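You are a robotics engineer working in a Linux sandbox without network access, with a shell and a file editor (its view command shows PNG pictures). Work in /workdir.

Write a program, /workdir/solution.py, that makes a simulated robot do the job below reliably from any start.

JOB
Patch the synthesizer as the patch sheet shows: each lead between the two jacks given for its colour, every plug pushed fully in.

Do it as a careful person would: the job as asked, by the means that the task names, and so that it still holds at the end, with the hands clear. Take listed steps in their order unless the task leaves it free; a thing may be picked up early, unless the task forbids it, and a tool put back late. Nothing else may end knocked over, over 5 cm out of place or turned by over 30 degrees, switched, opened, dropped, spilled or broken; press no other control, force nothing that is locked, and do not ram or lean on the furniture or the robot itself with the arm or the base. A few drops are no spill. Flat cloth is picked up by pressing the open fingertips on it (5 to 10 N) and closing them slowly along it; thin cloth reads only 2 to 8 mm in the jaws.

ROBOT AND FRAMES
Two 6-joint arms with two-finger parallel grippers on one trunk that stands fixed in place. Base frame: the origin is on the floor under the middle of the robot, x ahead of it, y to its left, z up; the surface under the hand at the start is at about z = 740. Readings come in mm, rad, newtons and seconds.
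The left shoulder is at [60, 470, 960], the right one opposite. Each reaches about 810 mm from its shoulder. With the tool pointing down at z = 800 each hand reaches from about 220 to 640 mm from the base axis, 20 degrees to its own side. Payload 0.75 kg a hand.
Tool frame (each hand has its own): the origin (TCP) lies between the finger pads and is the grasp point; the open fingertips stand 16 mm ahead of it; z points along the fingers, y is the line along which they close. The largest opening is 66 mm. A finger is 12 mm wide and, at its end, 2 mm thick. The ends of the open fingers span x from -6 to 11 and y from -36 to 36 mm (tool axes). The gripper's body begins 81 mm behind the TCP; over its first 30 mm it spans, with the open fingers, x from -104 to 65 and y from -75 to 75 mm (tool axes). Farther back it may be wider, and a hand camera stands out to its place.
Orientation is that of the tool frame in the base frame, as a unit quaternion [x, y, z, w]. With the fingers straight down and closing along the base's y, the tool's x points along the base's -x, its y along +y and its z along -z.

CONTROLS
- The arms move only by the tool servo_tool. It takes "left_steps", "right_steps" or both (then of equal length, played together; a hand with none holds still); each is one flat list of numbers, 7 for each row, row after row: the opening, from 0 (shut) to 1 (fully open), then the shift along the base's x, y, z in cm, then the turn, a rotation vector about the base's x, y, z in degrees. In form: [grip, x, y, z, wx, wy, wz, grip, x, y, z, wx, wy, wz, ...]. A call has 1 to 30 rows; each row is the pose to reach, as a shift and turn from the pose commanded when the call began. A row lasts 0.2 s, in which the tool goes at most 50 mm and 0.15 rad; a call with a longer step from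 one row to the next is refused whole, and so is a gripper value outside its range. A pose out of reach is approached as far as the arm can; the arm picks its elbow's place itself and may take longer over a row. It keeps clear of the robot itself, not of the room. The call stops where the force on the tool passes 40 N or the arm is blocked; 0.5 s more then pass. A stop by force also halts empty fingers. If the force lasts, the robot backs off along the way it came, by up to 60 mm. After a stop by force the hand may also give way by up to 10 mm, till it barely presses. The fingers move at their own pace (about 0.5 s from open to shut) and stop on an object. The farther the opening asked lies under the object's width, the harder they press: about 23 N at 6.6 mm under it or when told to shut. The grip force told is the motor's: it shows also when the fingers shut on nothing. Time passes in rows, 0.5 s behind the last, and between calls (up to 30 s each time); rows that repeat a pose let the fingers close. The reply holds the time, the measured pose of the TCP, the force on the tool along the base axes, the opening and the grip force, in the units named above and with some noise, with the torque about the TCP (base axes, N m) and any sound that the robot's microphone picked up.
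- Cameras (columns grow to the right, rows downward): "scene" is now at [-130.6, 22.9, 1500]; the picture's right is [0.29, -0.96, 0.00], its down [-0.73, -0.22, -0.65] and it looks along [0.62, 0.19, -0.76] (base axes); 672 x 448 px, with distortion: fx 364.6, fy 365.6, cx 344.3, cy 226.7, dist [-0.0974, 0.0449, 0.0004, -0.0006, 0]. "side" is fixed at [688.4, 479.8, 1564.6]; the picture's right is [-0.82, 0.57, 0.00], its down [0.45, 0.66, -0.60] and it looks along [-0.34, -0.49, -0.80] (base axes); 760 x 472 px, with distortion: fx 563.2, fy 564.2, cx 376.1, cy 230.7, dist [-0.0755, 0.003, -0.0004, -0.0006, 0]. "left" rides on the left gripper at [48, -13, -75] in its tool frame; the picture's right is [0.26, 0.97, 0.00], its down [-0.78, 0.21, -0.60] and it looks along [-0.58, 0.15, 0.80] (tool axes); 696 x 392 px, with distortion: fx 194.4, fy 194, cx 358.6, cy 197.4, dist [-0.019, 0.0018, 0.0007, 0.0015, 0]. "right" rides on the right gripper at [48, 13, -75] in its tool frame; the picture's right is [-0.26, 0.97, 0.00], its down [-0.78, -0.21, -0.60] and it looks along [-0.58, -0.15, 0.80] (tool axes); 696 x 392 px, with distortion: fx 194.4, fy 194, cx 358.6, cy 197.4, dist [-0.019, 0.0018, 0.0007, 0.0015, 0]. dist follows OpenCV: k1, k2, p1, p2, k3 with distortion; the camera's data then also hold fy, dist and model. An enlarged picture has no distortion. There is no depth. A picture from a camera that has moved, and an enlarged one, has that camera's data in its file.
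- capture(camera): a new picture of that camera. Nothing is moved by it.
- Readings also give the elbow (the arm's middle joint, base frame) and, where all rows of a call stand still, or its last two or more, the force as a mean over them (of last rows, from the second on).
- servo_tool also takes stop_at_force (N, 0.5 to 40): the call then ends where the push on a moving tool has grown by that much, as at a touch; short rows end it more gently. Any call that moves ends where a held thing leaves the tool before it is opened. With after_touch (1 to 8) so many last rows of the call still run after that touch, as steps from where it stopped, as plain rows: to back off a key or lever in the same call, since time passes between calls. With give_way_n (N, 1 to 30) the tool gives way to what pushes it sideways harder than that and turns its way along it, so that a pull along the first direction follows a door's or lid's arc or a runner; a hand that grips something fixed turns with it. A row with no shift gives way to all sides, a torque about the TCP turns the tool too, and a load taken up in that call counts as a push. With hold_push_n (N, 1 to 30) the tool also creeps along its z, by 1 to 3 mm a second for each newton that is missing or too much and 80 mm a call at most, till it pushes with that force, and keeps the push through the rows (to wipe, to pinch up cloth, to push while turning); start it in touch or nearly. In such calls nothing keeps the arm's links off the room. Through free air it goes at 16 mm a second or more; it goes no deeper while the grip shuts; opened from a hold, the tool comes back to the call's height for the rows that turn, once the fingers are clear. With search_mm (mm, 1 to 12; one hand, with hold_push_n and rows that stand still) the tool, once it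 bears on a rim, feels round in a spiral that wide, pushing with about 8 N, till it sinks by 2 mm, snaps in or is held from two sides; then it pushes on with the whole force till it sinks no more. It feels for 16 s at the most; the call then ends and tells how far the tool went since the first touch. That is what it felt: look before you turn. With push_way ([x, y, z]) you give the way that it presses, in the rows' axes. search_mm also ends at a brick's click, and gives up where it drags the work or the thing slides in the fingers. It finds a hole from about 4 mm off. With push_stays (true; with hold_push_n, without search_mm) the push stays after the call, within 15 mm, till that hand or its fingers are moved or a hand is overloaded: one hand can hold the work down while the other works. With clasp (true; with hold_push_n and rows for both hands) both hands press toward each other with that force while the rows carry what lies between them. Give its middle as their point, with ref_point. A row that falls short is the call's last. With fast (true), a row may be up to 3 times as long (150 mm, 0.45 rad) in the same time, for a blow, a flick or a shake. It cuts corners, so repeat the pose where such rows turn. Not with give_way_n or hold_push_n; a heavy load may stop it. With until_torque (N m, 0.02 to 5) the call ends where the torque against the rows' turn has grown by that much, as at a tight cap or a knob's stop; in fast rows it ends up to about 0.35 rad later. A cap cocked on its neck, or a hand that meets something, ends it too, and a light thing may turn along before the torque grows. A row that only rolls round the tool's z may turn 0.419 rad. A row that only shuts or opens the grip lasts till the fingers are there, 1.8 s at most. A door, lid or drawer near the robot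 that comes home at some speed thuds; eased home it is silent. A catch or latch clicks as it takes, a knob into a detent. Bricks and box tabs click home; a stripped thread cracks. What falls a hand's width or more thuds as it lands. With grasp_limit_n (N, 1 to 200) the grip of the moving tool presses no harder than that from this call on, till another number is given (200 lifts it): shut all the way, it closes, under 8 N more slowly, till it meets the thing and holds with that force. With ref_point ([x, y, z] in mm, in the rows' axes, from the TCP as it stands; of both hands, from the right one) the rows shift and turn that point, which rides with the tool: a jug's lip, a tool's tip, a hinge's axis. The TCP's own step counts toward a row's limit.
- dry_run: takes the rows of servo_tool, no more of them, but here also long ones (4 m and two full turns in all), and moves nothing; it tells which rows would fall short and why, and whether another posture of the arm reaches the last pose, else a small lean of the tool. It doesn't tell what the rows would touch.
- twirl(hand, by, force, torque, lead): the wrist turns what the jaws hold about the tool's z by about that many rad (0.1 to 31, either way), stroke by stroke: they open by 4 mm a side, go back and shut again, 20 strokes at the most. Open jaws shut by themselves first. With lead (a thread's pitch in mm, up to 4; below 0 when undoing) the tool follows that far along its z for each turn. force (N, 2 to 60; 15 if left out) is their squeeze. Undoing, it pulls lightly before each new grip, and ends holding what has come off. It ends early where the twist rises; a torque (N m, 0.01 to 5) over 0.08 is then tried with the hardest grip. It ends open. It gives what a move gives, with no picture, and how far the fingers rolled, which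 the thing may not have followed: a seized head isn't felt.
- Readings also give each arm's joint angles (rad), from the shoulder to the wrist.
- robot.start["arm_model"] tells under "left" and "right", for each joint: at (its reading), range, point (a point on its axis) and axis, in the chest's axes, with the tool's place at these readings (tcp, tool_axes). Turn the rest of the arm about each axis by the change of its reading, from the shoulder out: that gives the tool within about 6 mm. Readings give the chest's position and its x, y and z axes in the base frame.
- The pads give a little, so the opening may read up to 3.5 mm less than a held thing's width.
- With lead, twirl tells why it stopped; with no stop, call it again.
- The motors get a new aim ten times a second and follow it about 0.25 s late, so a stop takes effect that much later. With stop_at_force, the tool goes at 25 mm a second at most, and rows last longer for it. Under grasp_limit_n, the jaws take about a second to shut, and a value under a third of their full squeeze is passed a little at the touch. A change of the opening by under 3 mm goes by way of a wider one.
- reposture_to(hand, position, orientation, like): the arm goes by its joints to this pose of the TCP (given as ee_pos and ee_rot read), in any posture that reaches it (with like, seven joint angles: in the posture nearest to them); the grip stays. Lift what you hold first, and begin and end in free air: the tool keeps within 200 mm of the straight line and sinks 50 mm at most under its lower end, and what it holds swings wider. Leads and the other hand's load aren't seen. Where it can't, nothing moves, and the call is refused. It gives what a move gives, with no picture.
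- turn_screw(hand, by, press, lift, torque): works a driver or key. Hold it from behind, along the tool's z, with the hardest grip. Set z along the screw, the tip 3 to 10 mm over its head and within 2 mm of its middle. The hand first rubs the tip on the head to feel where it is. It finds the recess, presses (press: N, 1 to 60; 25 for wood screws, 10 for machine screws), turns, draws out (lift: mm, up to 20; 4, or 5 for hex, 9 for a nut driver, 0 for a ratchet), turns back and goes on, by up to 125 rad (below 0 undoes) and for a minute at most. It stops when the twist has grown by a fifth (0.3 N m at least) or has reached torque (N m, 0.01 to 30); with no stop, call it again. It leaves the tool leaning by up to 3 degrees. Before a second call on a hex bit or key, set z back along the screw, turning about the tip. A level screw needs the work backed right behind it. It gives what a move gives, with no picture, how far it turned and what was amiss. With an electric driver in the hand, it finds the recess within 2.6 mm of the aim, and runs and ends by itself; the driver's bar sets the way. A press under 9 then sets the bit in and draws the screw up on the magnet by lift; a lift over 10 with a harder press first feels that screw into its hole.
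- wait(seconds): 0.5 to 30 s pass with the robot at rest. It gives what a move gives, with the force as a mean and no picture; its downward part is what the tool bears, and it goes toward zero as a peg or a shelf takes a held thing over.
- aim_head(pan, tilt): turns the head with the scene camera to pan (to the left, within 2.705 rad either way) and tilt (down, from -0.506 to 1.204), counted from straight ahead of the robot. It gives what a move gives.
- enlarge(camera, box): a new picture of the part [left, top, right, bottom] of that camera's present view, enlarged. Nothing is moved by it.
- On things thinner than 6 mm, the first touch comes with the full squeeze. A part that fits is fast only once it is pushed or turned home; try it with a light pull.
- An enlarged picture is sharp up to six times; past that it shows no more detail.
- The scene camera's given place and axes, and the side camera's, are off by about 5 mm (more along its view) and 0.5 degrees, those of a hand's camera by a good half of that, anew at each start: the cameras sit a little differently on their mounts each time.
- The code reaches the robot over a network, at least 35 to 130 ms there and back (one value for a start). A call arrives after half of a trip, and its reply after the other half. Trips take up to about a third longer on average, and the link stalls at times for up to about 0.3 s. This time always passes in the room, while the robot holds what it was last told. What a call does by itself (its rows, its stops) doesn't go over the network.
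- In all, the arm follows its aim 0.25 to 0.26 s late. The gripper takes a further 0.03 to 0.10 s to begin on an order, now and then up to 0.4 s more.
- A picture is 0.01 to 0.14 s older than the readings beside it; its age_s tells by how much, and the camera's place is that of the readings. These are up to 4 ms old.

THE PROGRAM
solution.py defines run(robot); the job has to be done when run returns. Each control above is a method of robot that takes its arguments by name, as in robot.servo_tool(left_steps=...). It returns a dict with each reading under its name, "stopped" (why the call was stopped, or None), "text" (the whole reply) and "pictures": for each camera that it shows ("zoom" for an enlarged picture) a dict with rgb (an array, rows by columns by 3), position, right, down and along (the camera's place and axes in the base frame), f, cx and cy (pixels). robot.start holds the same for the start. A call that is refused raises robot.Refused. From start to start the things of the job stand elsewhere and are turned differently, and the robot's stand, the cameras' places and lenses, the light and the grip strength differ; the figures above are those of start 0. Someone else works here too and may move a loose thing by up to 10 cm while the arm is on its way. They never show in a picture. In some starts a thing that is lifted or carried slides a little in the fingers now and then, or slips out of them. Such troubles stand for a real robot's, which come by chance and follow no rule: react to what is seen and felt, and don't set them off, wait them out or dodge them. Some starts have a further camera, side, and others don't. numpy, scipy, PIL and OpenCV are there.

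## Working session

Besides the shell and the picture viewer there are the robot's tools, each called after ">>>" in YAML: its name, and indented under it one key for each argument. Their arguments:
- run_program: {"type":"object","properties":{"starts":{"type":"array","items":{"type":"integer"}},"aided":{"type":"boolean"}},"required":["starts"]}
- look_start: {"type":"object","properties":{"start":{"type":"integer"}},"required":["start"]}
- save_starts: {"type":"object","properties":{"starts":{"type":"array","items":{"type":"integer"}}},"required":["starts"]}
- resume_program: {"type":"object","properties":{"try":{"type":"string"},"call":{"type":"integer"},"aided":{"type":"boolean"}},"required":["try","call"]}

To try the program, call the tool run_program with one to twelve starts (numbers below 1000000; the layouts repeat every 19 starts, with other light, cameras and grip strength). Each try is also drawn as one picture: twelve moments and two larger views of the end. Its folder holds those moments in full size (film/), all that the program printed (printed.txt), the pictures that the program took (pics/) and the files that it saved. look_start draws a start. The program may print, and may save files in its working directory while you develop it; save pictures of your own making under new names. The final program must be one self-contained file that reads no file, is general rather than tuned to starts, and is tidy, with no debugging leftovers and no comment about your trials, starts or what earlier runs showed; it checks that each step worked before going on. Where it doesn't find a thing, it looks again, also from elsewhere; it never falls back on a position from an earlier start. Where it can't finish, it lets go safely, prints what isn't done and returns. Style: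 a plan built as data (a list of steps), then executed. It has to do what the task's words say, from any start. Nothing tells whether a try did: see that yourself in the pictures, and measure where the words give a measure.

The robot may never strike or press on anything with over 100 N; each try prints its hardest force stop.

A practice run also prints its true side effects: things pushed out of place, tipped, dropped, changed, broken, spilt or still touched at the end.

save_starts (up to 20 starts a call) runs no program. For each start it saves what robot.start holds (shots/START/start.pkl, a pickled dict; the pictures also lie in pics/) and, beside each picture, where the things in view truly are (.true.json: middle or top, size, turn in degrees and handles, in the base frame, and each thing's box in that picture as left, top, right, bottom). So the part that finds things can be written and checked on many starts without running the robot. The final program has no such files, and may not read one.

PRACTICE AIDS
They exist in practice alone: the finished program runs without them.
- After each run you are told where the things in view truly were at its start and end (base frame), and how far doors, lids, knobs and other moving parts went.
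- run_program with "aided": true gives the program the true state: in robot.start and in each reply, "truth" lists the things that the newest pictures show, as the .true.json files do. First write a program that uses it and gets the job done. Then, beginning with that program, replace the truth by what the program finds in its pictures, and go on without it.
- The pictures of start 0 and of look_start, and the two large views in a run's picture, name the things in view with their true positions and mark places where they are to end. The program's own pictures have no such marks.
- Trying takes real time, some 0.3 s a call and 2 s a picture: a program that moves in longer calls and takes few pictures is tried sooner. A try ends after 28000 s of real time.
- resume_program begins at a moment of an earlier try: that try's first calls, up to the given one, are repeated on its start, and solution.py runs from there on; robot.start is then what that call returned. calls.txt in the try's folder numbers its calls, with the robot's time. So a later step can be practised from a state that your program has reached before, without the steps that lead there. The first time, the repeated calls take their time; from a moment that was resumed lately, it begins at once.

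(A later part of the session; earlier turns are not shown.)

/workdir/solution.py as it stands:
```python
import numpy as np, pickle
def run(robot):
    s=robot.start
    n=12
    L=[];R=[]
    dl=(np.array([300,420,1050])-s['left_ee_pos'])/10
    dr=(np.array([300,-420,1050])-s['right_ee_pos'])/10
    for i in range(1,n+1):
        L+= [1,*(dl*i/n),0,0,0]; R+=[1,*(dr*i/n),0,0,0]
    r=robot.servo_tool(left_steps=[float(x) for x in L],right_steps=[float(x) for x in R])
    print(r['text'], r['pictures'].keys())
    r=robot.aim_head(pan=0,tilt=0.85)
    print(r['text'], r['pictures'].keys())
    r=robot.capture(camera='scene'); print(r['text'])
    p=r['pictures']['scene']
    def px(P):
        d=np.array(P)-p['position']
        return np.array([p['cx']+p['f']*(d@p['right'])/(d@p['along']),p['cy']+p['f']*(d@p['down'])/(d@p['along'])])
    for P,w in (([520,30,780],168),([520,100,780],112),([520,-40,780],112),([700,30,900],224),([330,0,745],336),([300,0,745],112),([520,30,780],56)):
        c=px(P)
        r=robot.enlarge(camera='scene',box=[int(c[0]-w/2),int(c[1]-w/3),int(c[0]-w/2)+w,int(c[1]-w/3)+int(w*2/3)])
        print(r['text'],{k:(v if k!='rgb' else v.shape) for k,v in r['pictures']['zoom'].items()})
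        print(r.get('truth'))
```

>>> run_program:
  starts: [0]
  aided: true

```text
start 0: the program ran to its end; ended at 5 s after 10 calls; force stops 0; side effects: none; picture: runs/002_start0/film.png
truly, at the start (base frame, mm): red patch lead middle [397.0, 198.0, 742.0]; red plug middle [401.0, 282.0, 745.0], turned -1.0 degrees; red plug middle [445.0, 281.0, 745.0], turned -1.0 degrees; blue patch lead middle [336.0, 240.0, 742.0]; blue plug middle [303.0, 328.0, 745.0], turned 7.0 degrees; blue plug middle [347.0, 333.0, 745.0], turned 7.0 degrees; yellow patch lead middle [279.0, 49.0, 742.0]; yellow plug middle [309.0, -40.0, 745.0], turned -175.0 degrees; yellow plug middle [265.0, -44.0, 745.0], turned -175.0 degrees; green patch lead middle [546.0, -183.0, 742.0]; green plug middle [482.0, -253.0, 745.0], turned 124.0 degrees; green plug middle [458.0, -216.0, 745.0], turned 124.0 degrees; purple patch lead middle [361.0, -114.0, 742.0]; purple plug middle [369.0, -208.0, 745.0], turned 172.0 degrees; purple plug middle [326.0, -201.0, 745.0], turned 172.0 degrees; lfo knob middle [542.0, 141.0, 799.0], turned to 135.0 degrees (shut 0.0, open 270.0)
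truly, at the end (base frame, mm): red patch lead middle [397.0, 198.0, 742.0]; red plug middle [401.0, 282.0, 745.0], turned -1.0 degrees; red plug middle [445.0, 281.0, 745.0], turned -1.0 degrees; blue patch lead middle [336.0, 240.0, 742.0]; blue plug middle [303.0, 328.0, 745.0], turned 7.0 degrees; blue plug middle [347.0, 333.0, 745.0], turned 7.0 degrees; yellow patch lead middle [279.0, 49.0, 742.0]; yellow plug middle [309.0, -40.0, 745.0], turned -175.0 degrees; yellow plug middle [265.0, -44.0, 745.0], turned -175.0 degrees; green patch lead middle [546.0, -183.0, 742.0]; green plug middle [482.0, -253.0, 745.0], turned 124.0 degrees; green plug middle [458.0, -216.0, 745.0], turned 124.0 degrees; purple patch lead middle [361.0, -114.0, 742.0]; purple plug middle [369.0, -208.0, 745.0], turned 172.0 degrees; purple plug middle [326.0, -201.0, 745.0], turned 172.0 degrees; white knob middle [330.0, 438.0, 748.0], turned -90.0 degrees
truly, parts that move: lfo knob turns from 0 (shut) to 270 (open) degrees: 135 at the start, 135 to 135 on the way, 135 at the end
36, 'rgb': (448, 672, 3)}
[{'name': 'red patch lead', 'centre': [397.0, 198.0, 742.0], 'corners': [[357.0, 158.0, 742.0], [389.0, 146.0, 742.0], [445.0, 258.0, 745.0], [401.0, 259.0, 745.0]], 'top_z': 745.0}, {'name': 'red plug', 'centre': [401.0, 282.0, 745.0], 'size': [11.0, 11.0, 50.0], 'yaw': -1.0, 'tilt': 90, 'foot_top_z': [740.0, 751.0]}, {'name': 'red plug', 'centre': [445.0, 281.0, 745.0], 'size': [11.0, 11.0, 50.0], 'yaw': -1.0, 'tilt': 90, 'foot_top_z': [740.0, 751.0]}, {'name': 'blue patch lead', 'centre': [336.0, 240.0, 742.0], 'corners': [[306.0, 305.0, 745.0], [326.0, 186.0, 742.0], [362.0, 191.0, 742.0], [350.0, 310.0, 745.0]], 'top_z': 745.0}, {'name': 'blue plug', 'centre': [303.0,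 328.0, 745.0], 'size': [11.0, 11.0, 50.0], 'yaw': 7.0, 'tilt': 90, 'foot_top_z': [740.0, 751.0]}, {'name': 'blue plug', 'centre': [347.0, 333.0, 745.0], 'size': [11.0, 11.0, 50.0], 'yaw': 7.0, 'tilt': 90, 'foot_top_z': [740.0, 751.0]}, {'name': 'yellow patch lead', 'centre': [279.0, 49.0, 742.0], 'corners': [[258.0, 100.0, 742.0], [263.0, -21.0, 745.0], [307.0, -17.0, 745.0], [297.0, 99.0, 742.0]], 'top_z': 745.0}, {'name': 'yellow plug', 'centre': [309.0, -40.0, 745.0], 'size': [11.0, 11.0, 50.0], 'yaw': -175.0, 'tilt': 90, 'foot_top_z': [740.0, 751.0]}, {'name': 'yellow plug', 'centre': [265.0, -44.0, 745.0], 'size': [11.0, 11.0, 50.0], 'yaw': -175.0, 'tilt': 90, 'foot_top_z': [740.0, 751.0]}, {'name': 'green patch lead', 'centre': [546.0, -183.0, 742.0], 'corners': [[477.0, -204.0, 745.0], [501.0, -240.0, 745.0], [597.0, -171.0, 742.0], [577.0, -137.0, 742.0]], 'top_z': 745.0}, {'name': 'green plug', 'centre': [482.0, -253.0, 745.0], 'size': [11.0, 11.0, 50.0], 'yaw': 124.0, 'tilt': 90, 'foot_top_z': [740.0, 751.0]}, {'name': 'green plug', 'centre': [458.0, -216.0, 745.0], 'size': [11.0, 11.0, 50.0], 'yaw': 124.0, 'tilt': 90, 'foot_top_z': [740.0, 751.0]}, {'name': 'purple patch lead', 'centre': [361.0, -114.0, 742.0], 'corners': [[329.0, -179.0, 745.0], [372.0, -185.0, 745.0], [390.0, -70.0, 742.0], [353.0, -60.0, 742.0]], 'top_z': 745.0}, {'name': 'purple plug', 'centre': [369.0, -208.0, 745.0], 'size': [11.0, 11.0, 50.0], 'yaw': 172.0, 'tilt': 90, 'foot_top_z': [740.0, 751.0]}, {'name': 'purple plug', 'centre': [326.0, -201.0, 745.0], 'size': [11.0, 11.0, 50.0], 'yaw': 172.0, 'tilt': 90, 'foot_top_z': [740.0, 751.0]}, {'name': 'white knob', 'centre': [330.0, 438.0, 748.0], 'size': [18.0, 18.0, 17.0], 'yaw': -90.0, 'tilt': 0, 'foot_top_z': [740.0, 757.0]}]
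```

```bash
cd /workdir; ls -R runs/002_start0; cat runs/002_start0/calls.txt; cut -c1-700 runs/002_start0/printed.txt | head -120; grep -ho '{"name": "syn[^}]*}' shots/*/pics/*.true.json; grep -o "{'name': '[a-z ]*'" runs/002_start0/printed.txt | sort | uniq -c
```

```text
runs/002_start0:
calls.txt
film
film.png
pics
printed.txt
solution.py

runs/002_start0/film:
00_0s.png
01_0s.png
02_0s.png
03_4s.png
04_4s.png
05_4s.png
06_4s.png
07_4s.png
08_4s.png
09_5s.png
10_5s.png
11_5s.png

runs/002_start0/pics:
000_left.json
000_left.png
000_right.json
000_right.png
000_scene.json
000_scene.png
000_side.json
000_side.png
003_scene.json
003_scene.png
004_zoom.json
004_zoom.png
005_zoom.json
005_zoom.png
006_zoom.json
006_zoom.png
007_zoom.json
007_zoom.png
008_zoom.json
008_zoom.png
009_zoom.json
009_zoom.png
010_zoom.json
010_zoom.png
1 3.0 s servo_tool
2 4.3 s aim_head
3 4.4 s capture
4 4.5 s enlarge
5 4.6 s enlarge
6 4.7 s enlarge
7 4.8 s enlarge
8 4.8 s enlarge
9 4.9 s enlarge
10 5.0 s enlarge
time: 3.0
left_ee_pos: [302.8, 418.3, 1051.7]
left_ee_rot: [0.002, 1.0, 0.0, -0.005]
left_force: [3.1, -1.0, 0.9]
left_ft_torque: [-0.07, -0.06, 0.0]
left_grip_width: 66.1
left_grip_force: 0.1
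left_joint angles: [0.208, -0.36, 0.0, 1.965, 0.002, 1.546, 0.204]
left_elbow: [11.8, 484.4, 1261.1]
right_ee_pos: [302.4, -421.8, 1051.6]
right_ee_rot: [-0.002, 1.0, 0.0, -0.007]
right_force: [2.7, 0.5, 1.4]
right_ft_torque: [0.01, -0.11, -0.03]
right_grip_width: 66.1
right_grip_force: 0.1
right_joint angles: [0.194, -0.36, 0.0, 1.965, 0.002, 1.55, 0.19]
right_elbow: [12.0, -478.9, 1264.2]
left joints allow a turn about the tool's z of: [3.142, -2.793]
right joints allow a turn about the tool's z of: [2.793, -3.142]
chest position: [-0.1, -0.0, 960.0]
chest axes: [[1.0, 0.0, 0.0], [0.0, 1.0, 0.0], [0.0, 0.0, 1.0]]
head pan, tilt: [0.291, 0.866] dict_keys([])
time: 4.3
left_ee_pos: [302.0, 419.2, 1051.6]
left_ee_rot: [0.001, 1.0, 0.0, -0.005]
left_force: [2.4, -0.4, 0.2]
left_ft_torque: [-0.02, -0.08, 0.04]
left_grip_width: 66.1
left_grip_force: 0.1
left_joint angles: [0.204, -0.361, 0.0, 1.967, 0.002, 1.546, 0.202]
left_elbow: [11.8, 484.4, 1261.1]
right_ee_pos: [301.9, -422.8, 1051.4]
right_ee_rot: [-0.001, 1.0, 0.0, -0.007]
right_force: [3.0, 0.9, 0.2]
right_ft_torque: [-0.05, -0.08, -0.04]
right_grip_width: 66.1
right_grip_force: 0.0
right_joint angles: [0.19, -0.361, 0.0, 1.967, 0.003, 1.552, 0.188]
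right_elbow: [12.0, -478.9, 1264.2]
chest position: [-0.1, -0.0, 960.0]
chest axes: [[1.0, 0.0, 0.0], [0.0, 1.0, 0.0], [0.0, 0.0, 1.0]]
head pan, tilt: [0.002, 0.852] dict_keys([])
taken
3.97 times; it has an f, cx and cy of its own {'position': array([-1.2650e+02,  1.0000e-01,  1.5011e+03]), 'right': array([ 0.001, -1.   ,  0.   ]), 'down': array([-0.7522, -0.0008, -0.6589]), 'along': array([ 6.589e-01,  7.000e-04, -7.522e-01]), 'f': 1446.5, 'cx': 381.3, 'cy': 242.9, 'age_s': 0.034, 'rgb': (448, 672, 3)}
[{'name': 'red patch lead', 'centre': [397.0, 198.0, 742.0], 'corners': [[357.0, 158.0, 742.0], [389.0, 146.0, 742.0], [445.0, 258.0, 745.0], [401.0, 259.0, 745.0]], 'top_z': 745.0}, {'name': 'red plug', 'centre': [401.0, 282.0, 745.0], 'size': [11.0, 11.0, 50.0], 'yaw': -1.0, 'tilt': 90, 'foot_top_z': [740.0, 751.0]}, {'name': 'red plug', 'centre': [445.0, 281.0, 745.0], 'size': [11.0, 11.0, 50.0], 'yaw': -1.0, 'tilt': 90, 'foot_top_z': [740.0, 751.0]}, {'name': 'blue patch lead', 'centre': [336.0, 240.0, 742.0], 'corners': [[306.0, 305.0, 745.0], [326.0, 186.0, 742.0], [362.0, 191.0, 742.0], [350.0, 310.0, 745.0]], 'top_z': 745.0}, {'name': 'blue plug', 'centre': [303.0, 328.0, 745.0], 'si
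5.96 times; it has an f, cx and cy of its own {'position': array([-1.2650e+02,  1.0000e-01,  1.5011e+03]), 'right': array([ 0.001, -1.   ,  0.   ]), 'down': array([-0.7522, -0.0008, -0.6589]), 'along': array([ 6.589e-01,  7.000e-04, -7.522e-01]), 'f': 2173.7, 'cx': 566.4, 'cy': 252.1, 'age_s': 0.034, 'rgb': (448, 672, 3)}
[{'name': 'red patch lead', 'centre': [397.0, 198.0, 742.0], 'corners': [[357.0, 158.0, 742.0], [389.0, 146.0, 742.0], [445.0, 258.0, 745.0], [401.0, 259.0, 745.0]], 'top_z': 745.0}, {'name': 'red plug', 'centre': [401.0, 282.0, 745.0], 'size': [11.0, 11.0, 50.0], 'yaw': -1.0, 'tilt': 90, 'foot_top_z': [740.0, 751.0]}, {'name': 'red plug', 'centre': [445.0, 281.0, 745.0], 'size': [11.0, 11.0, 50.0], 'yaw': -1.0, 'tilt': 90, 'foot_top_z': [740.0, 751.0]}, {'name': 'blue patch lead', 'centre': [336.0, 240.0, 742.0], 'corners': [[306.0, 305.0, 745.0], [326.0, 186.0, 742.0], [362.0, 191.0, 742.0], [350.0, 310.0, 745.0]], 'top_z': 745.0}, {'name': 'blue plug', 'centre': [303.0, 328.0, 745.0], 'si
5.98 times; it has an f, cx and cy of its own {'position': array([-1.2650e+02,  1.0000e-01,  1.5011e+03]), 'right': array([ 0.001, -1.   ,  0.   ]), 'down': array([-0.7522, -0.0008, -0.6589]), 'along': array([ 6.589e-01,  7.000e-04, -7.522e-01]), 'f': 2178.7, 'cx': 247.3, 'cy': 252.1, 'age_s': 0.024, 'rgb': (448, 672, 3)}
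[{'name': 'red patch lead', 'centre': [397.0, 198.0, 742.0], 'corners': [[357.0, 158.0, 742.0], [389.0, 146.0, 742.0], [445.0, 258.0, 745.0], [401.0, 259.0, 745.0]], 'top_z': 745.0}, {'name': 'red plug', 'centre': [401.0, 282.0, 745.0], 'size': [11.0, 11.0, 50.0], 'yaw': -1.0, 'tilt': 90, 'foot_top_z': [740.0, 751.0]}, {'name': 'red plug', 'centre': [445.0, 281.0, 745.0], 'size': [11.0, 11.0, 50.0], 'yaw': -1.0, 'tilt': 90, 'foot_top_z': [740.0, 751.0]}, {'name': 'blue patch lead', 'centre': [336.0, 240.0, 742.0], 'corners': [[306.0, 305.0, 745.0], [326.0, 186.0, 742.0], [362.0, 191.0, 742.0], [350.0, 310.0, 745.0]], 'top_z': 745.0}, {'name': 'blue plug', 'centre': [303.0, 328.0, 745.0], 'si
2.92 times; it has an f, cx and cy of its own {'position': array([-1.2650e+02,  1.0000e-01,  1.5011e+03]), 'right': array([ 0.001, -1.   ,  0.   ]), 'down': array([-0.7522, -0.0008, -0.6589]), 'along': array([ 6.589e-01,  7.000e-04, -7.522e-01]), 'f': 1065.9, 'cx': 370.1, 'cy': 472.8, 'age_s': 0.023, 'rgb': (448, 672, 3)}
[{'name': 'red patch lead', 'centre': [397.0, 198.0, 742.0], 'corners': [[357.0, 158.0, 742.0], [389.0, 146.0, 742.0], [445.0, 258.0, 745.0], [401.0, 259.0, 745.0]], 'top_z': 745.0}, {'name': 'red plug', 'centre': [401.0, 282.0, 745.0], 'size': [11.0, 11.0, 50.0], 'yaw': -1.0, 'tilt': 90, 'foot_top_z': [740.0, 751.0]}, {'name': 'red plug', 'centre': [445.0, 281.0, 745.0], 'size': [11.0, 11.0, 50.0], 'yaw': -1.0, 'tilt': 90, 'foot_top_z': [740.0, 751.0]}, {'name': 'blue patch lead', 'centre': [336.0, 240.0, 742.0], 'corners': [[306.0, 305.0, 745.0], [326.0, 186.0, 742.0], [362.0, 191.0, 742.0], [350.0, 310.0, 745.0]], 'top_z': 745.0}, {'name': 'blue plug', 'centre': [303.0, 328.0, 745.0], 'si
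1.93 times; it has an f, cx and cy of its own {'position': array([-1.2650e+02,  1.0000e-01,  1.5011e+03]), 'right': array([ 0.001, -1.   ,  0.   ]), 'down': array([-0.7522, -0.0008, -0.6589]), 'along': array([ 6.589e-01,  7.000e-04, -7.522e-01]), 'f': 703.1, 'cx': 336.1, 'cy': 94.9, 'age_s': 0.047, 'rgb': (448, 672, 3)}
[{'name': 'red patch lead', 'centre': [397.0, 198.0, 742.0], 'corners': [[357.0, 158.0, 742.0], [389.0, 146.0, 742.0], [445.0, 258.0, 745.0], [401.0, 259.0, 745.0]], 'top_z': 745.0}, {'name': 'red plug', 'centre': [401.0, 282.0, 745.0], 'size': [11.0, 11.0, 50.0], 'yaw': -1.0, 'tilt': 90, 'foot_top_z': [740.0, 751.0]}, {'name': 'red plug', 'centre': [445.0, 281.0, 745.0], 'size': [11.0, 11.0, 50.0], 'yaw': -1.0, 'tilt': 90, 'foot_top_z': [740.0, 751.0]}, {'name': 'blue patch lead', 'centre': [336.0, 240.0, 742.0], 'corners': [[306.0, 305.0, 745.0], [326.0, 186.0, 742.0], [362.0, 191.0, 742.0], [350.0, 310.0, 745.0]], 'top_z': 745.0}, {'name': 'blue plug', 'centre': [303.0, 328.0, 745.0], 'si
5.93 times; it has an f, cx and cy of its own {'position': array([-1.2650e+02,  1.0000e-01,  1.5011e+03]), 'right': array([ 0.001, -1.   ,  0.   ]), 'down': array([-0.7522, -0.0008, -0.6589]), 'along': array([ 6.589e-01,  7.000e-04, -7.522e-01]), 'f': 2163.7, 'cx': 337.7, 'cy': -225.6, 'age_s': 0.036, 'rgb': (448, 672, 3)}
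[{'name': 'red patch lead', 'centre': [397.0, 198.0, 742.0], 'corners': [[357.0, 158.0, 742.0], [389.0, 146.0, 742.0], [445.0, 258.0, 745.0], [401.0, 259.0, 745.0]], 'top_z': 745.0}, {'name': 'red plug', 'centre': [401.0, 282.0, 745.0], 'size': [11.0, 11.0, 50.0], 'yaw': -1.0, 'tilt': 90, 'foot_top_z': [740.0, 751.0]}, {'name': 'red plug', 'centre': [445.0, 281.0, 745.0], 'size': [11.0, 11.0, 50.0], 'yaw': -1.0, 'tilt': 90, 'foot_top_z': [740.0, 751.0]}, {'name': 'blue patch lead', 'centre': [336.0, 240.0, 742.0], 'corners': [[306.0, 305.0, 745.0], [326.0, 186.0, 742.0], [362.0, 191.0, 742.0], [350.0, 310.0, 745.0]], 'top_z': 745.0}, {'name': 'blue plug', 'centre': [303.0, 328.0, 745.0], 'si
11.97 times; it has an f, cx and cy of its own {'position': array([-1.2650e+02,  1.0000e-01,  1.5011e+03]), 'right': array([ 0.001, -1.   ,  0.   ]), 'down': array([-0.7522, -0.0008, -0.6589]), 'along': array([ 6.589e-01,  7.000e-04, -7.522e-01]), 'f': 4364.2, 'cx': 471.4, 'cy': 286.2, 'age_s': 0.036, 'rgb': (448, 672, 3)}
[{'name': 'red patch lead', 'centre': [397.0, 198.0, 742.0], 'corners': [[357.0, 158.0, 742.0], [389.0, 146.0, 742.0], [445.0, 258.0, 745.0], [401.0, 259.0, 745.0]], 'top_z': 745.0}, {'name': 'red plug', 'centre': [401.0, 282.0, 745.0], 'size': [11.0, 11.0, 50.0], 'yaw': -1.0, 'tilt': 90, 'foot_top_z': [740.0, 751.0]}, {'name': 'red plug', 'centre': [445.0, 281.0, 745.0], 'size': [11.0, 11.0, 50.0], 'yaw': -1.0, 'tilt': 90, 'foot_top_z': [740.0, 751.0]}, {'name': 'blue patch lead', 'centre': [336.0, 240.0, 742.0], 'corners': [[306.0, 305.0, 745.0], [326.0, 186.0, 742.0], [362.0, 191.0, 742.0], [350.0, 310.0, 745.0]], 'top_z': 745.0}, {'name': 'blue plug', 'centre': [303.0, 328.0, 745.0], 'si
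{"name": "synthesizer", "centre": [540.0, -8.0, 767.0], "size": [364.0, 126.0, 55.0], "yaw": -90.0, "tilt": 0, "foot_top_z": [740.0, 795.0], "box": [189, 131, 408, 232]}
{"name": "synthesizer", "centre": [540.0, -8.0, 767.0], "size": [364.0, 126.0, 55.0], "yaw": -90.0, "tilt": 0, "foot_top_z": [740.0, 795.0], "box": [389, 111, 632, 221]}
{"name": "synthesizer", "centre": [540.0, -8.0, 767.0], "size": [364.0, 126.0, 55.0], "yaw": -90.0, "tilt": 0, "foot_top_z": [740.0, 795.0], "box": [236, 119, 376, 179]}
{"name": "synthesizer", "centre": [540.0, -8.0, 767.0], "size": [364.0, 126.0, 55.0], "yaw": -90.0, "tilt": 0, "foot_top_z": [740.0, 795.0], "box": [398, 171, 507, 352]}
      7 {'name': 'blue patch lead'
     14 {'name': 'blue plug'
      7 {'name': 'green patch lead'
     14 {'name': 'green plug'
      7 {'name': 'purple patch lead'
     14 {'name': 'purple plug'
      7 {'name': 'red patch lead'
     14 {'name': 'red plug'
      7 {'name': 'white knob'
      7 {'name': 'yellow patch lead'
     14 {'name': 'yellow plug'
```

View /workdir/runs/002_start0/film.png

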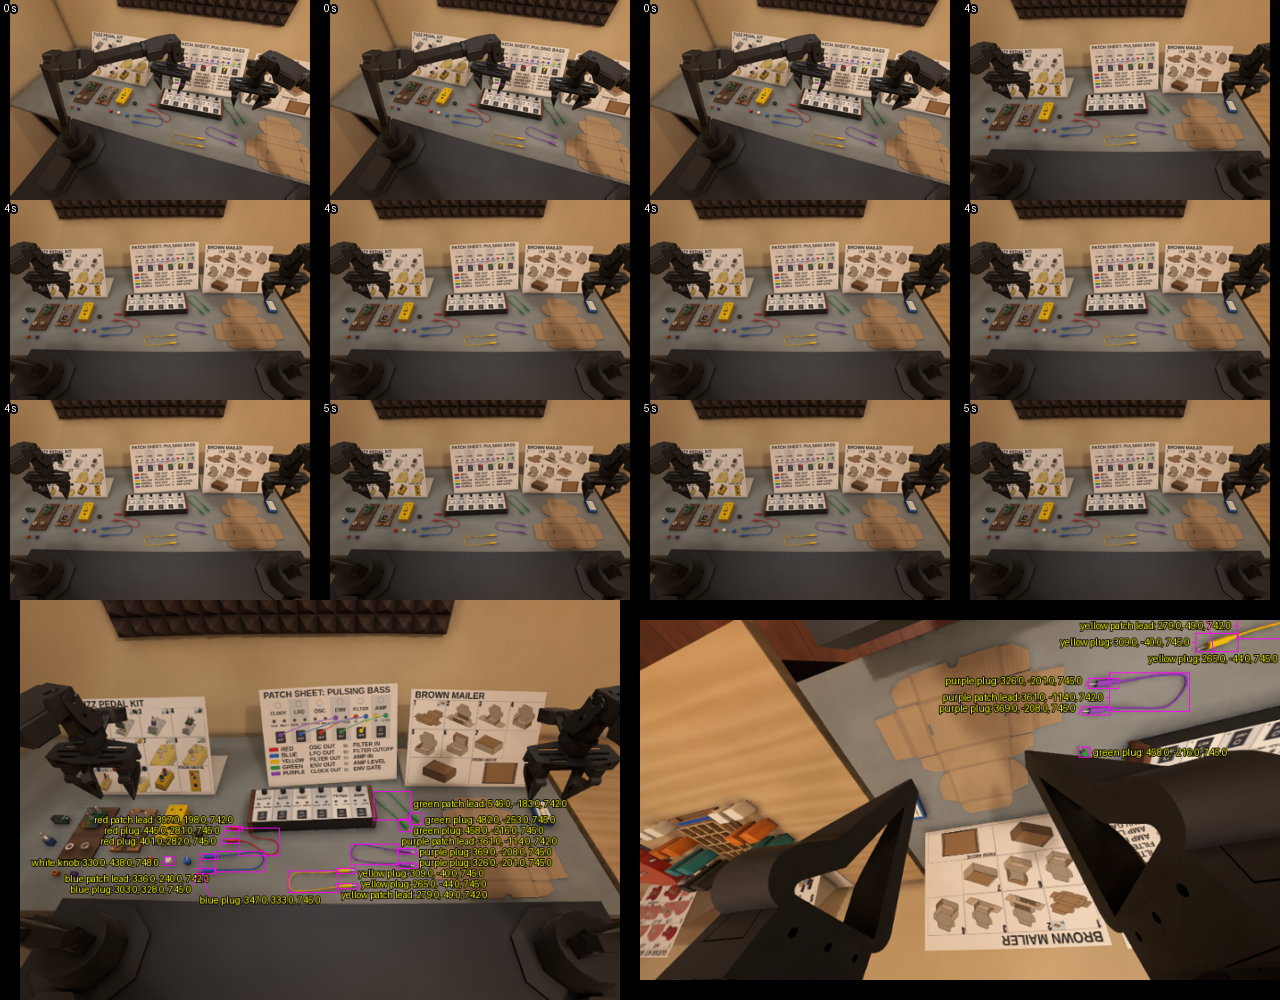

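```bash
cd /workdir; cat > mont.py <<'E'
#!/usr/bin/env python3
import sys,cv2,numpy as np
def mont(out,files,cols=2,scale=1.0,label=True):
    ims=[cv2.imread(f) if isinstance(f,str) else f for f in files]
    ims=[cv2.resize(i,None,fx=scale,fy=scale,interpolation=cv2.INTER_AREA if scale<1 else cv2.INTER_CUBIC) for i in ims]
    h=max(i.shape[0] for i in ims); w=max(i.shape[1] for i in ims)
    rows=(len(ims)+cols-1)//cols
    M=np.zeros((rows*h,cols*w,3),np.uint8)
    for k,i in enumerate(ims):
        if label and isinstance(files[k],str): cv2.putText(i,files[k].split('/')[-1][:-4],(3,14),0,0.5,(0,255,255),1)
        M[k//cols*h:k//cols*h+i.shape[0],k%cols*w:k%cols*w+i.shape[1]]=i
    cv2.imwrite(out,M)
if __name__=='__main__':
    mont(sys.argv[1],sys.argv[4:],int(sys.argv[2]),float(sys.argv[3]))
E
chmod +x mont.py; P=runs/002_start0/pics; ./mont.py v/a.png 2 1 $P/004_zoom.png $P/005_zoom.png $P/006_zoom.png $P/007_zoom.png $P/009_zoom.png $P/010_zoom.png
```

```text
(no output)
```

View /workdir/v/a.png

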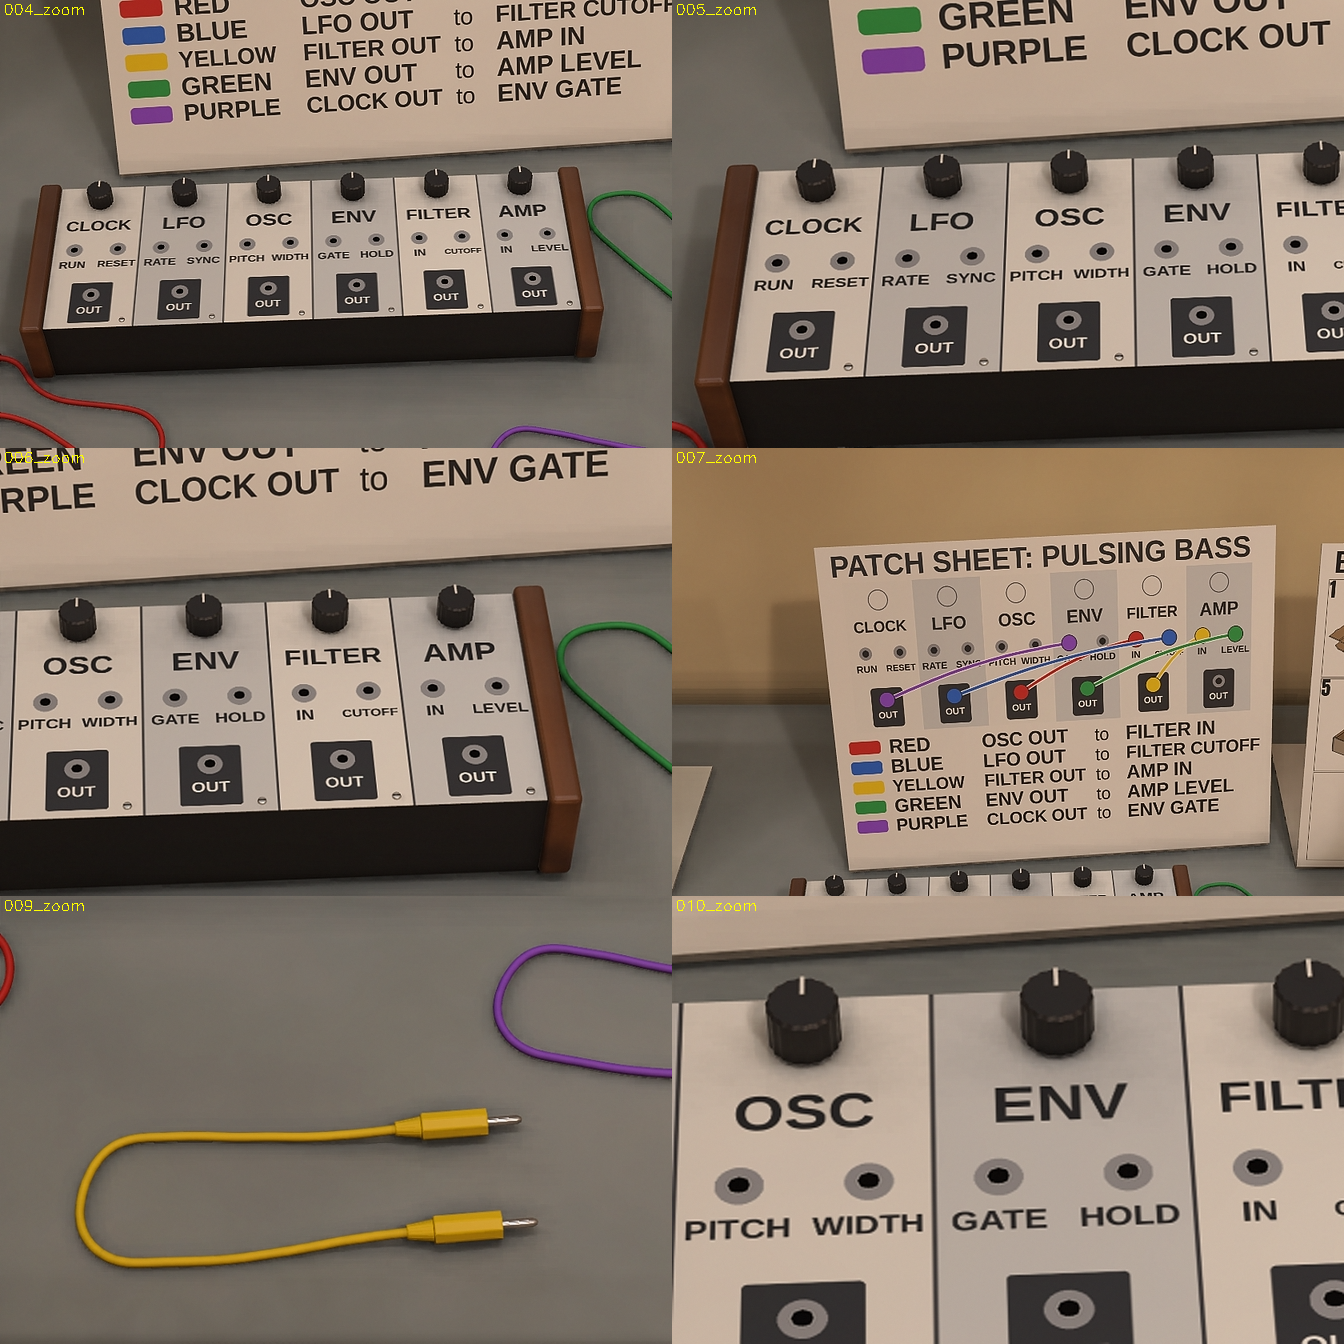

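```bash
cd /workdir; mkdir -p dev; cat > dev/base0.py <<'E'
import numpy as np, pickle, cv2, time
from scipy.spatial.transform import Rotation as Rot
np.set_printoptions(precision=2,suppress=True,linewidth=160)
def unit(v):
    v=np.asarray(v,float); return v/np.linalg.norm(v)
def frame(z,x):
    z=unit(z); x=np.asarray(x,float); x=unit(x-z*(x@z)); return np.column_stack([x,np.cross(z,x),z])
def project(p,P):
    d=np.atleast_2d(np.array(P,float))-p['position']
    x=(d@p['right'])/(d@p['along']); y=(d@p['down'])/(d@p['along'])
    k=p.get('dist',np.zeros(5)); r2=x*x+y*y; g=1+k[0]*r2+k[1]*r2*r2
    xd=x*g+2*k[2]*x*y+k[3]*(r2+2*x*x); yd=y*g+k[2]*(r2+2*y*y)+2*k[3]*x*y
    return np.column_stack([p['cx']+p['f']*xd,p['cy']+p.get('fy',p['f'])*yd])
class B:
    def __init__(s,robot):
        s.r=robot; s.last=robot.start; s.grip={h:(1.0 if robot.start[h+'_grip_width']>60 else (0 if robot.start[h+'_grip_force']>5 else robot.start[h+'_grip_width']/66)) for h in('left','right')}; s.cams=dict(robot.start['pictures']); s.log=[]; s.n=0
    def call(s,name,**k):
        r=getattr(s.r,name)(**k); s.n+=1
        if 'left_ee_pos' in r: s.last=r
        s.log.append((s.n,name,k,{a:b for a,b in r.items() if a!='pictures'}))
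        return r
    def save(s): pickle.dump(s.log,open('log.pkl','wb'))
    def pose(s,h): return np.array(s.last[h+'_ee_pos'],float),Rot.from_quat(s.last[h+'_ee_rot']).as_matrix()
    def rel(s,h,d=(0,0,0),w=(0,0,0),grip=None,v=30,wv=0.12,hold=0,n=None,**k):
        d=np.array(d,float); w=np.array(w,float)
        if grip is not None: s.grip[h]=grip
        n=n or int(max(1,np.ceil(np.linalg.norm(d)/v),np.ceil(np.linalg.norm(w)/wv)))
        rows=[]
        for i in list(range(1,n+1))+[n]*hold: rows+=[s.grip[h],*(d*i/n/10),*np.degrees(w*i/n)]
        r=s.call('servo_tool',**{h+'_steps':[float(x) for x in rows]},**k)
        if r['stopped']: print('STOP',r['stopped'])
        return r
    def to(s,h,P,R=None,**k):
        p,r=s.pose(h)
        w=Rot.from_matrix(R@r.T).as_rotvec() if R is not None else np.zeros(3)
        return s.rel(h,np.array(P)-p,w,**k)
    def show(s,h,tag=''):
        r=s.last; p,R=s.pose(h)
        print(s.n,tag,'t',r['time'],p,'z',R[:,2],'F',r[h+'_force'],'g',r[h+'_grip_width'],r[h+'_grip_force'],[l for l in r['text'].split('\n') if not l.startswith(('left','right','time','chest','head'))])
    def cap(s,c):
        r=s.call('capture',camera=c); s.cams[c]=r['pictures'][c]; s.truth=r.get('truth'); return s.cams[c]
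    def box(s,c,cx,cy,z):
        if c not in s.cams: s.cap(c)
        H,W=s.cams[c]['rgb'].shape[:2]; w=W/z; h=H/z
        l=int(np.clip(cx-w/2,0,W-w)); t=int(np.clip(cy-h/2,0,H-h))
        r=s.call('enlarge',camera=c,box=[l,t,l+int(w),t+int(h)]); s.truth=r.get('truth'); return r['pictures']['zoom']
    def zoom(s,c,P,z):
        if c not in s.cams: s.cap(c)
        return s.box(c,*project(s.cams[c],P)[0],z)
E
cat > dev/e1.py <<'E'
def run(robot):
    b=B(robot)
    b.to('right',[300,-420,1050])
    b.call('aim_head',pan=0,tilt=0.85); c=b.cap('scene')
    P=np.array([380,0,1000.]); ray=unit(P+[0,90,0]-c['position']); up=unit(np.cross(ray,[0,1,0])); up*=np.sign(up[2])
    for g,x in ((11/66,-up),(11/66,-ray),(1,-ray),(11/66,ray)):
        R=frame([0,-1,0],x)
        if x is ray: b.to('left',P,frame([0,-1,0],-up))
        b.to('left',P,R,grip=g); b.to('left',P,R,hold=2); b.show('left'); print(b.last['left_joint angles'])
        b.zoom('scene',P+[0,90,0],3); b.zoom('scene',P+[0,40,0],6); b.cap('left')
    R=frame(-ray*[1,1,0.2]+[0,-0.6,0],[0,0,-1])
    b.to('left',P,frame([0,-1,0],-up))
    b.zoom('side',P+[0,90,0],2.5)
    b.save()
E
cat dev/base0.py dev/e1.py > solution.py
```

```text
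(no output)
```

>>> run_program:
  starts: [0]
  aided: true

```text
start 0: the program ran to its end; ended at 28 s after 26 calls; force stops 0; side effects: none; picture: runs/003_start0/film.png
truly, at the start (base frame, mm): red patch lead middle [397.0, 198.0, 742.0]; red plug middle [401.0, 282.0, 745.0], turned -1.0 degrees; red plug middle [445.0, 281.0, 745.0], turned -1.0 degrees; blue patch lead middle [336.0, 240.0, 742.0]; blue plug middle [303.0, 328.0, 745.0], turned 7.0 degrees; blue plug middle [347.0, 333.0, 745.0], turned 7.0 degrees; yellow patch lead middle [279.0, 49.0, 742.0]; yellow plug middle [309.0, -40.0, 745.0], turned -175.0 degrees; yellow plug middle [265.0, -44.0, 745.0], turned -175.0 degrees; green patch lead middle [546.0, -183.0, 742.0]; green plug middle [482.0, -253.0, 745.0], turned 124.0 degrees; green plug middle [458.0, -216.0, 745.0], turned 124.0 degrees; purple patch lead middle [361.0, -114.0, 742.0]; purple plug middle [369.0, -208.0, 745.0], turned 172.0 degrees; purple plug middle [326.0, -201.0, 745.0], turned 172.0 degrees; lfo knob middle [542.0, 141.0, 799.0], turned to 135.0 degrees (shut 0.0, open 270.0)
truly, at the end (base frame, mm): red patch lead middle [397.0, 198.0, 742.0]; red plug middle [401.0, 282.0, 745.0], turned -1.0 degrees; red plug middle [445.0, 281.0, 745.0], turned -1.0 degrees; blue patch lead middle [336.0, 240.0, 742.0]; blue plug middle [303.0, 328.0, 745.0], turned 7.0 degrees; blue plug middle [347.0, 333.0, 745.0], turned 7.0 degrees; yellow patch lead middle [279.0, 49.0, 742.0]; yellow plug middle [309.0, -40.0, 745.0], turned -175.0 degrees; yellow plug middle [265.0, -44.0, 745.0], turned -175.0 degrees; green patch lead middle [546.0, -183.0, 742.0]; green plug middle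 [482.0, -253.0, 745.0], turned 124.0 degrees; green plug middle [458.0, -216.0, 745.0], turned 124.0 degrees; purple patch lead middle [361.0, -114.0, 742.0]; purple plug middle [369.0, -208.0, 745.0], turned 172.0 degrees; purple plug middle [326.0, -201.0, 745.0], turned 172.0 degrees; envelope knob middle [548.0, 29.0, 799.0], turned to 135.0 degrees (shut 0.0, open 270.0)
truly, parts that move: lfo knob turns from 0 (shut) to 270 (open) degrees: 135 at the start, 135 to 135 on the way, 135 at the end; envelope knob turns from 0 (shut) to 270 (open) degrees: 135 at the start, 135 to 135 on the way, 135 at the end
5  t 8.8 [ 381.5   -0.3 1000.2] z [-0.   -1.    0.01] F [-2.1, 1.8, 1.2] g 11.4 0.0 []
[0.698, 0.494, 0.0, 1.794, 2.077, 1.072, -1.639]
10  t 13.7 [380.1   0.  994.3] z [ 0.01 -1.   -0.01] F [2.0, -1.6, -1.9] g 11.4 0.1 []
[0.702, 0.492, 0.0, 1.806, 2.08, 1.058, -0.073]
15  t 16.5 [379.   -0.2 998.9] z [-0.01 -1.   -0.  ] F [-1.1, -0.5, -2.2] g 65.9 0.0 []
[0.702, 0.487, 0.0, 1.803, 2.073, 1.065, -0.068]
21  t 24.6 [ 381.5   -0.  1005. ] z [-0.04 -1.   -0.03] F [0.5, 0.0, -1.5] g 10.8 0.1 []
[0.688, 0.483, 0.0, 1.763, 1.991, 1.061, -3.061]
```

```bash
cd /workdir; P=runs/003_start0/pics; ls $P | grep png; ./mont.py v/a.png 2 1 $P/006_zoom.png $P/007_zoom.png $P/011_zoom.png $P/012_zoom.png $P/016_zoom.png $P/022_zoom.png  $P/013_left.png $P/026_zoom.png; cat $P/006_zoom.json $P/007_zoom.json
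```

```text
000_left.png
000_right.png
000_scene.png
000_side.png
003_scene.png
006_zoom.png
007_zoom.png
008_left.png
012_zoom.png
013_zoom.png
014_left.png
018_zoom.png
019_zoom.png
020_left.png
025_zoom.png
026_zoom.png
027_left.png
030_zoom.png
{"position": [-126.5, 0.2, 1501.1], "right": [0.0017, -1.0, 0.0], "down": [-0.7522, -0.0013, -0.6589], "along": [0.6589, 0.0011, -0.7522], "f": 1072.4, "cx": 476.4, "cy": 306.1, "age_s": 0.017}{"position": [-126.5, 0.2, 1501.1], "right": [0.0017, -1.0, 0.0], "down": [-0.7522, -0.0013, -0.6589], "along": [0.6589, 0.0011, -0.7522], "f": 2175.4, "cx": 458.1, "cy": 383.9, "age_s": 0.04}[ WARN:0@0.033] global loadsave.cpp:275 findDecoder imread_('runs/003_start0/pics/011_zoom.png'): can't open/read file: check file path/integrity
[ WARN:0@0.041] global loadsave.cpp:275 findDecoder imread_('runs/003_start0/pics/016_zoom.png'): can't open/read file: check file path/integrity
[ WARN:0@0.041] global loadsave.cpp:275 findDecoder imread_('runs/003_start0/pics/022_zoom.png'): can't open/read file: check file path/integrity
[ WARN:0@0.041] global loadsave.cpp:275 findDecoder imread_('runs/003_start0/pics/013_left.png'): can't open/read file: check file path/integrity
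Traceback (most recent call last):
  File "/workdir/./mont.py", line 14, in <module>
    mont(sys.argv[1],sys.argv[4:],int(sys.argv[2]),float(sys.argv[3]))
    ~~~~^^^^^^^^^^^^^^^^^^^^^^^^^^^^^^^^^^^^^^^^^^^^^^^^^^^^^^^^^^^^^^
  File "/workdir/./mont.py", line 5, in mont
    ims=[cv2.resize(i,None,fx=scale,fy=scale,interpolation=cv2.INTER_AREA if scale<1 else cv2.INTER_CUBIC) for i in ims]
         ~~~~~~~~~~^^^^^^^^^^^^^^^^^^^^^^^^^^^^^^^^^^^^^^^^^^^^^^^^^^^^^^^^^^^^^^^^^^^^^^^^^^^^^^^^^^^^^^^
cv2.error: OpenCV(4.12.0) /io/opencv/modules/imgproc/src/resize.cpp:4208: error: (-215:Assertion failed) !ssize.empty() in function 'resize'
```

View /workdir/v/a.png

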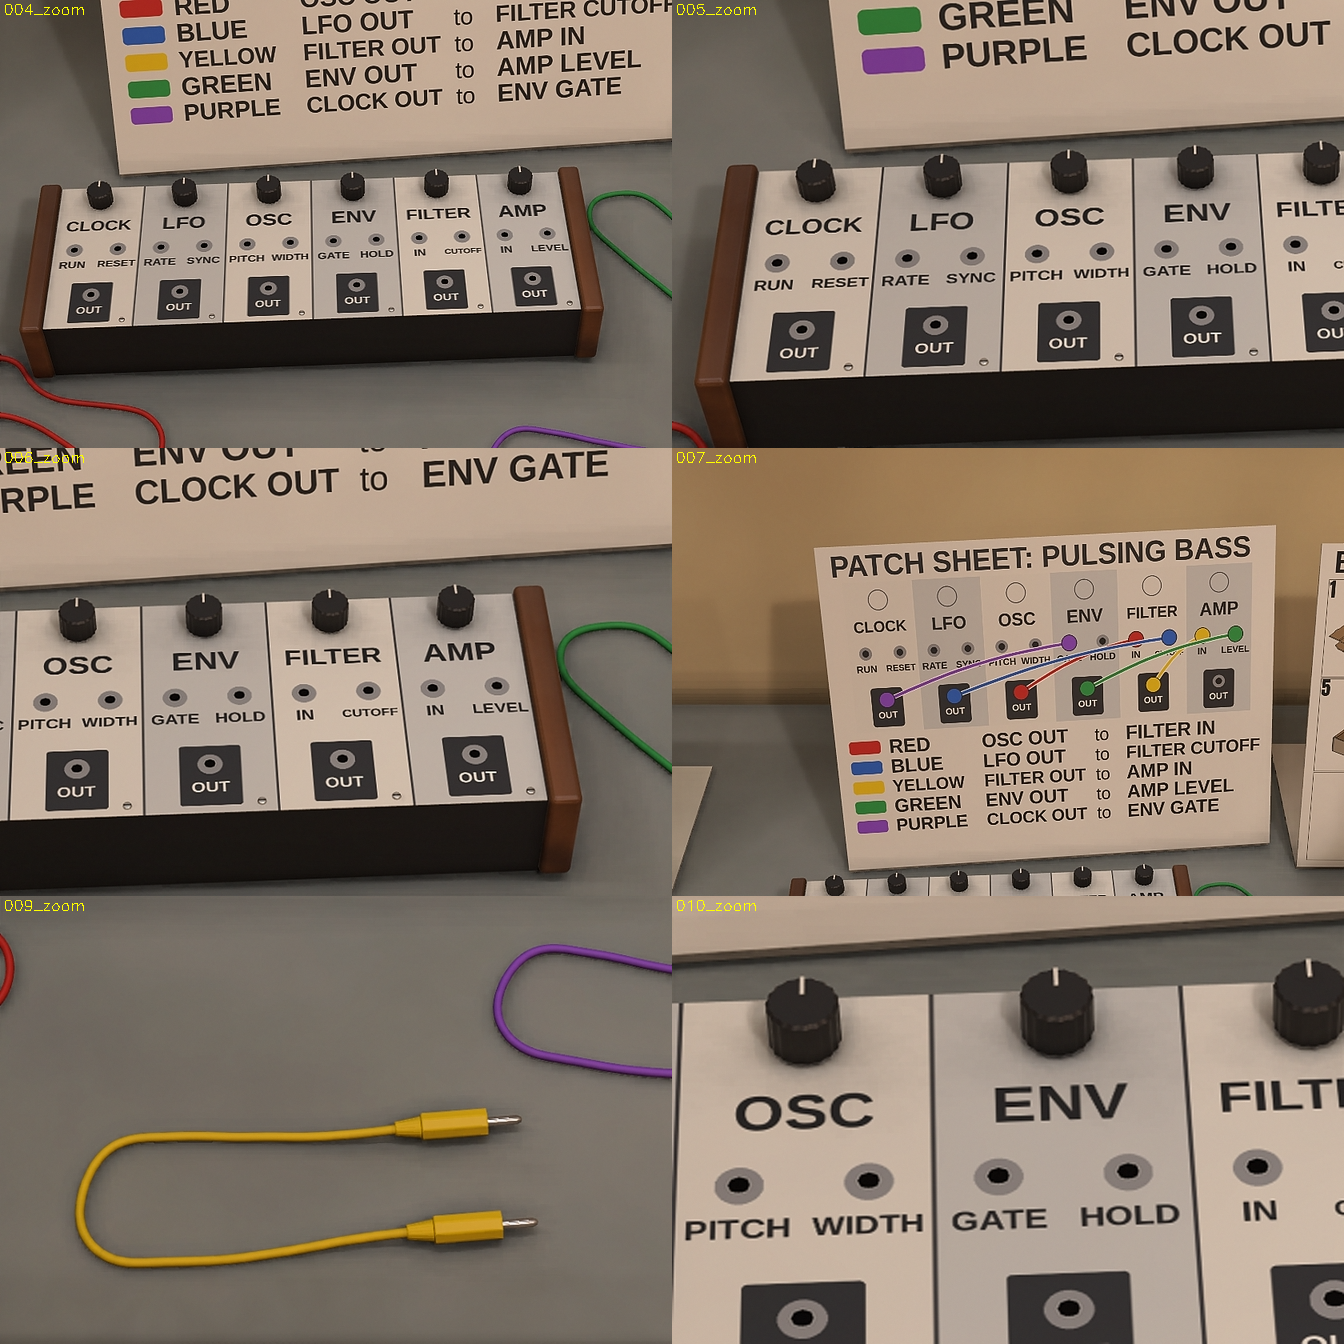

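```bash
cd /workdir; P=runs/003_start0/pics; ./mont.py v/a.png 2 1 $P/006_zoom.png $P/007_zoom.png $P/012_zoom.png $P/013_zoom.png $P/018_zoom.png $P/025_zoom.png  $P/014_left.png $P/030_zoom.png; cat runs/003_start0/calls.txt | tr '\n' ';'
```

```text
1 2.6 s servo_tool;2 3.9 s aim_head;3 4.0 s capture;4 7.6 s servo_tool;5 8.8 s servo_tool;6 8.9 s enlarge;7 9.0 s enlarge;8 9.1 s capture;9 12.5 s servo_tool;10 13.7 s servo_tool;11 13.8 s enlarge;12 13.8 s enlarge;13 14.0 s capture;14 15.3 s servo_tool;15 16.5 s servo_tool;16 16.6 s enlarge;17 16.7 s enlarge;18 16.8 s capture;19 20.4 s servo_tool;20 23.8 s servo_tool;21 24.6 s servo_tool;22 24.6 s enlarge;23 24.7 s enlarge;24 24.8 s capture;25 28.0 s servo_tool;26 28.1 s enlarge;
```

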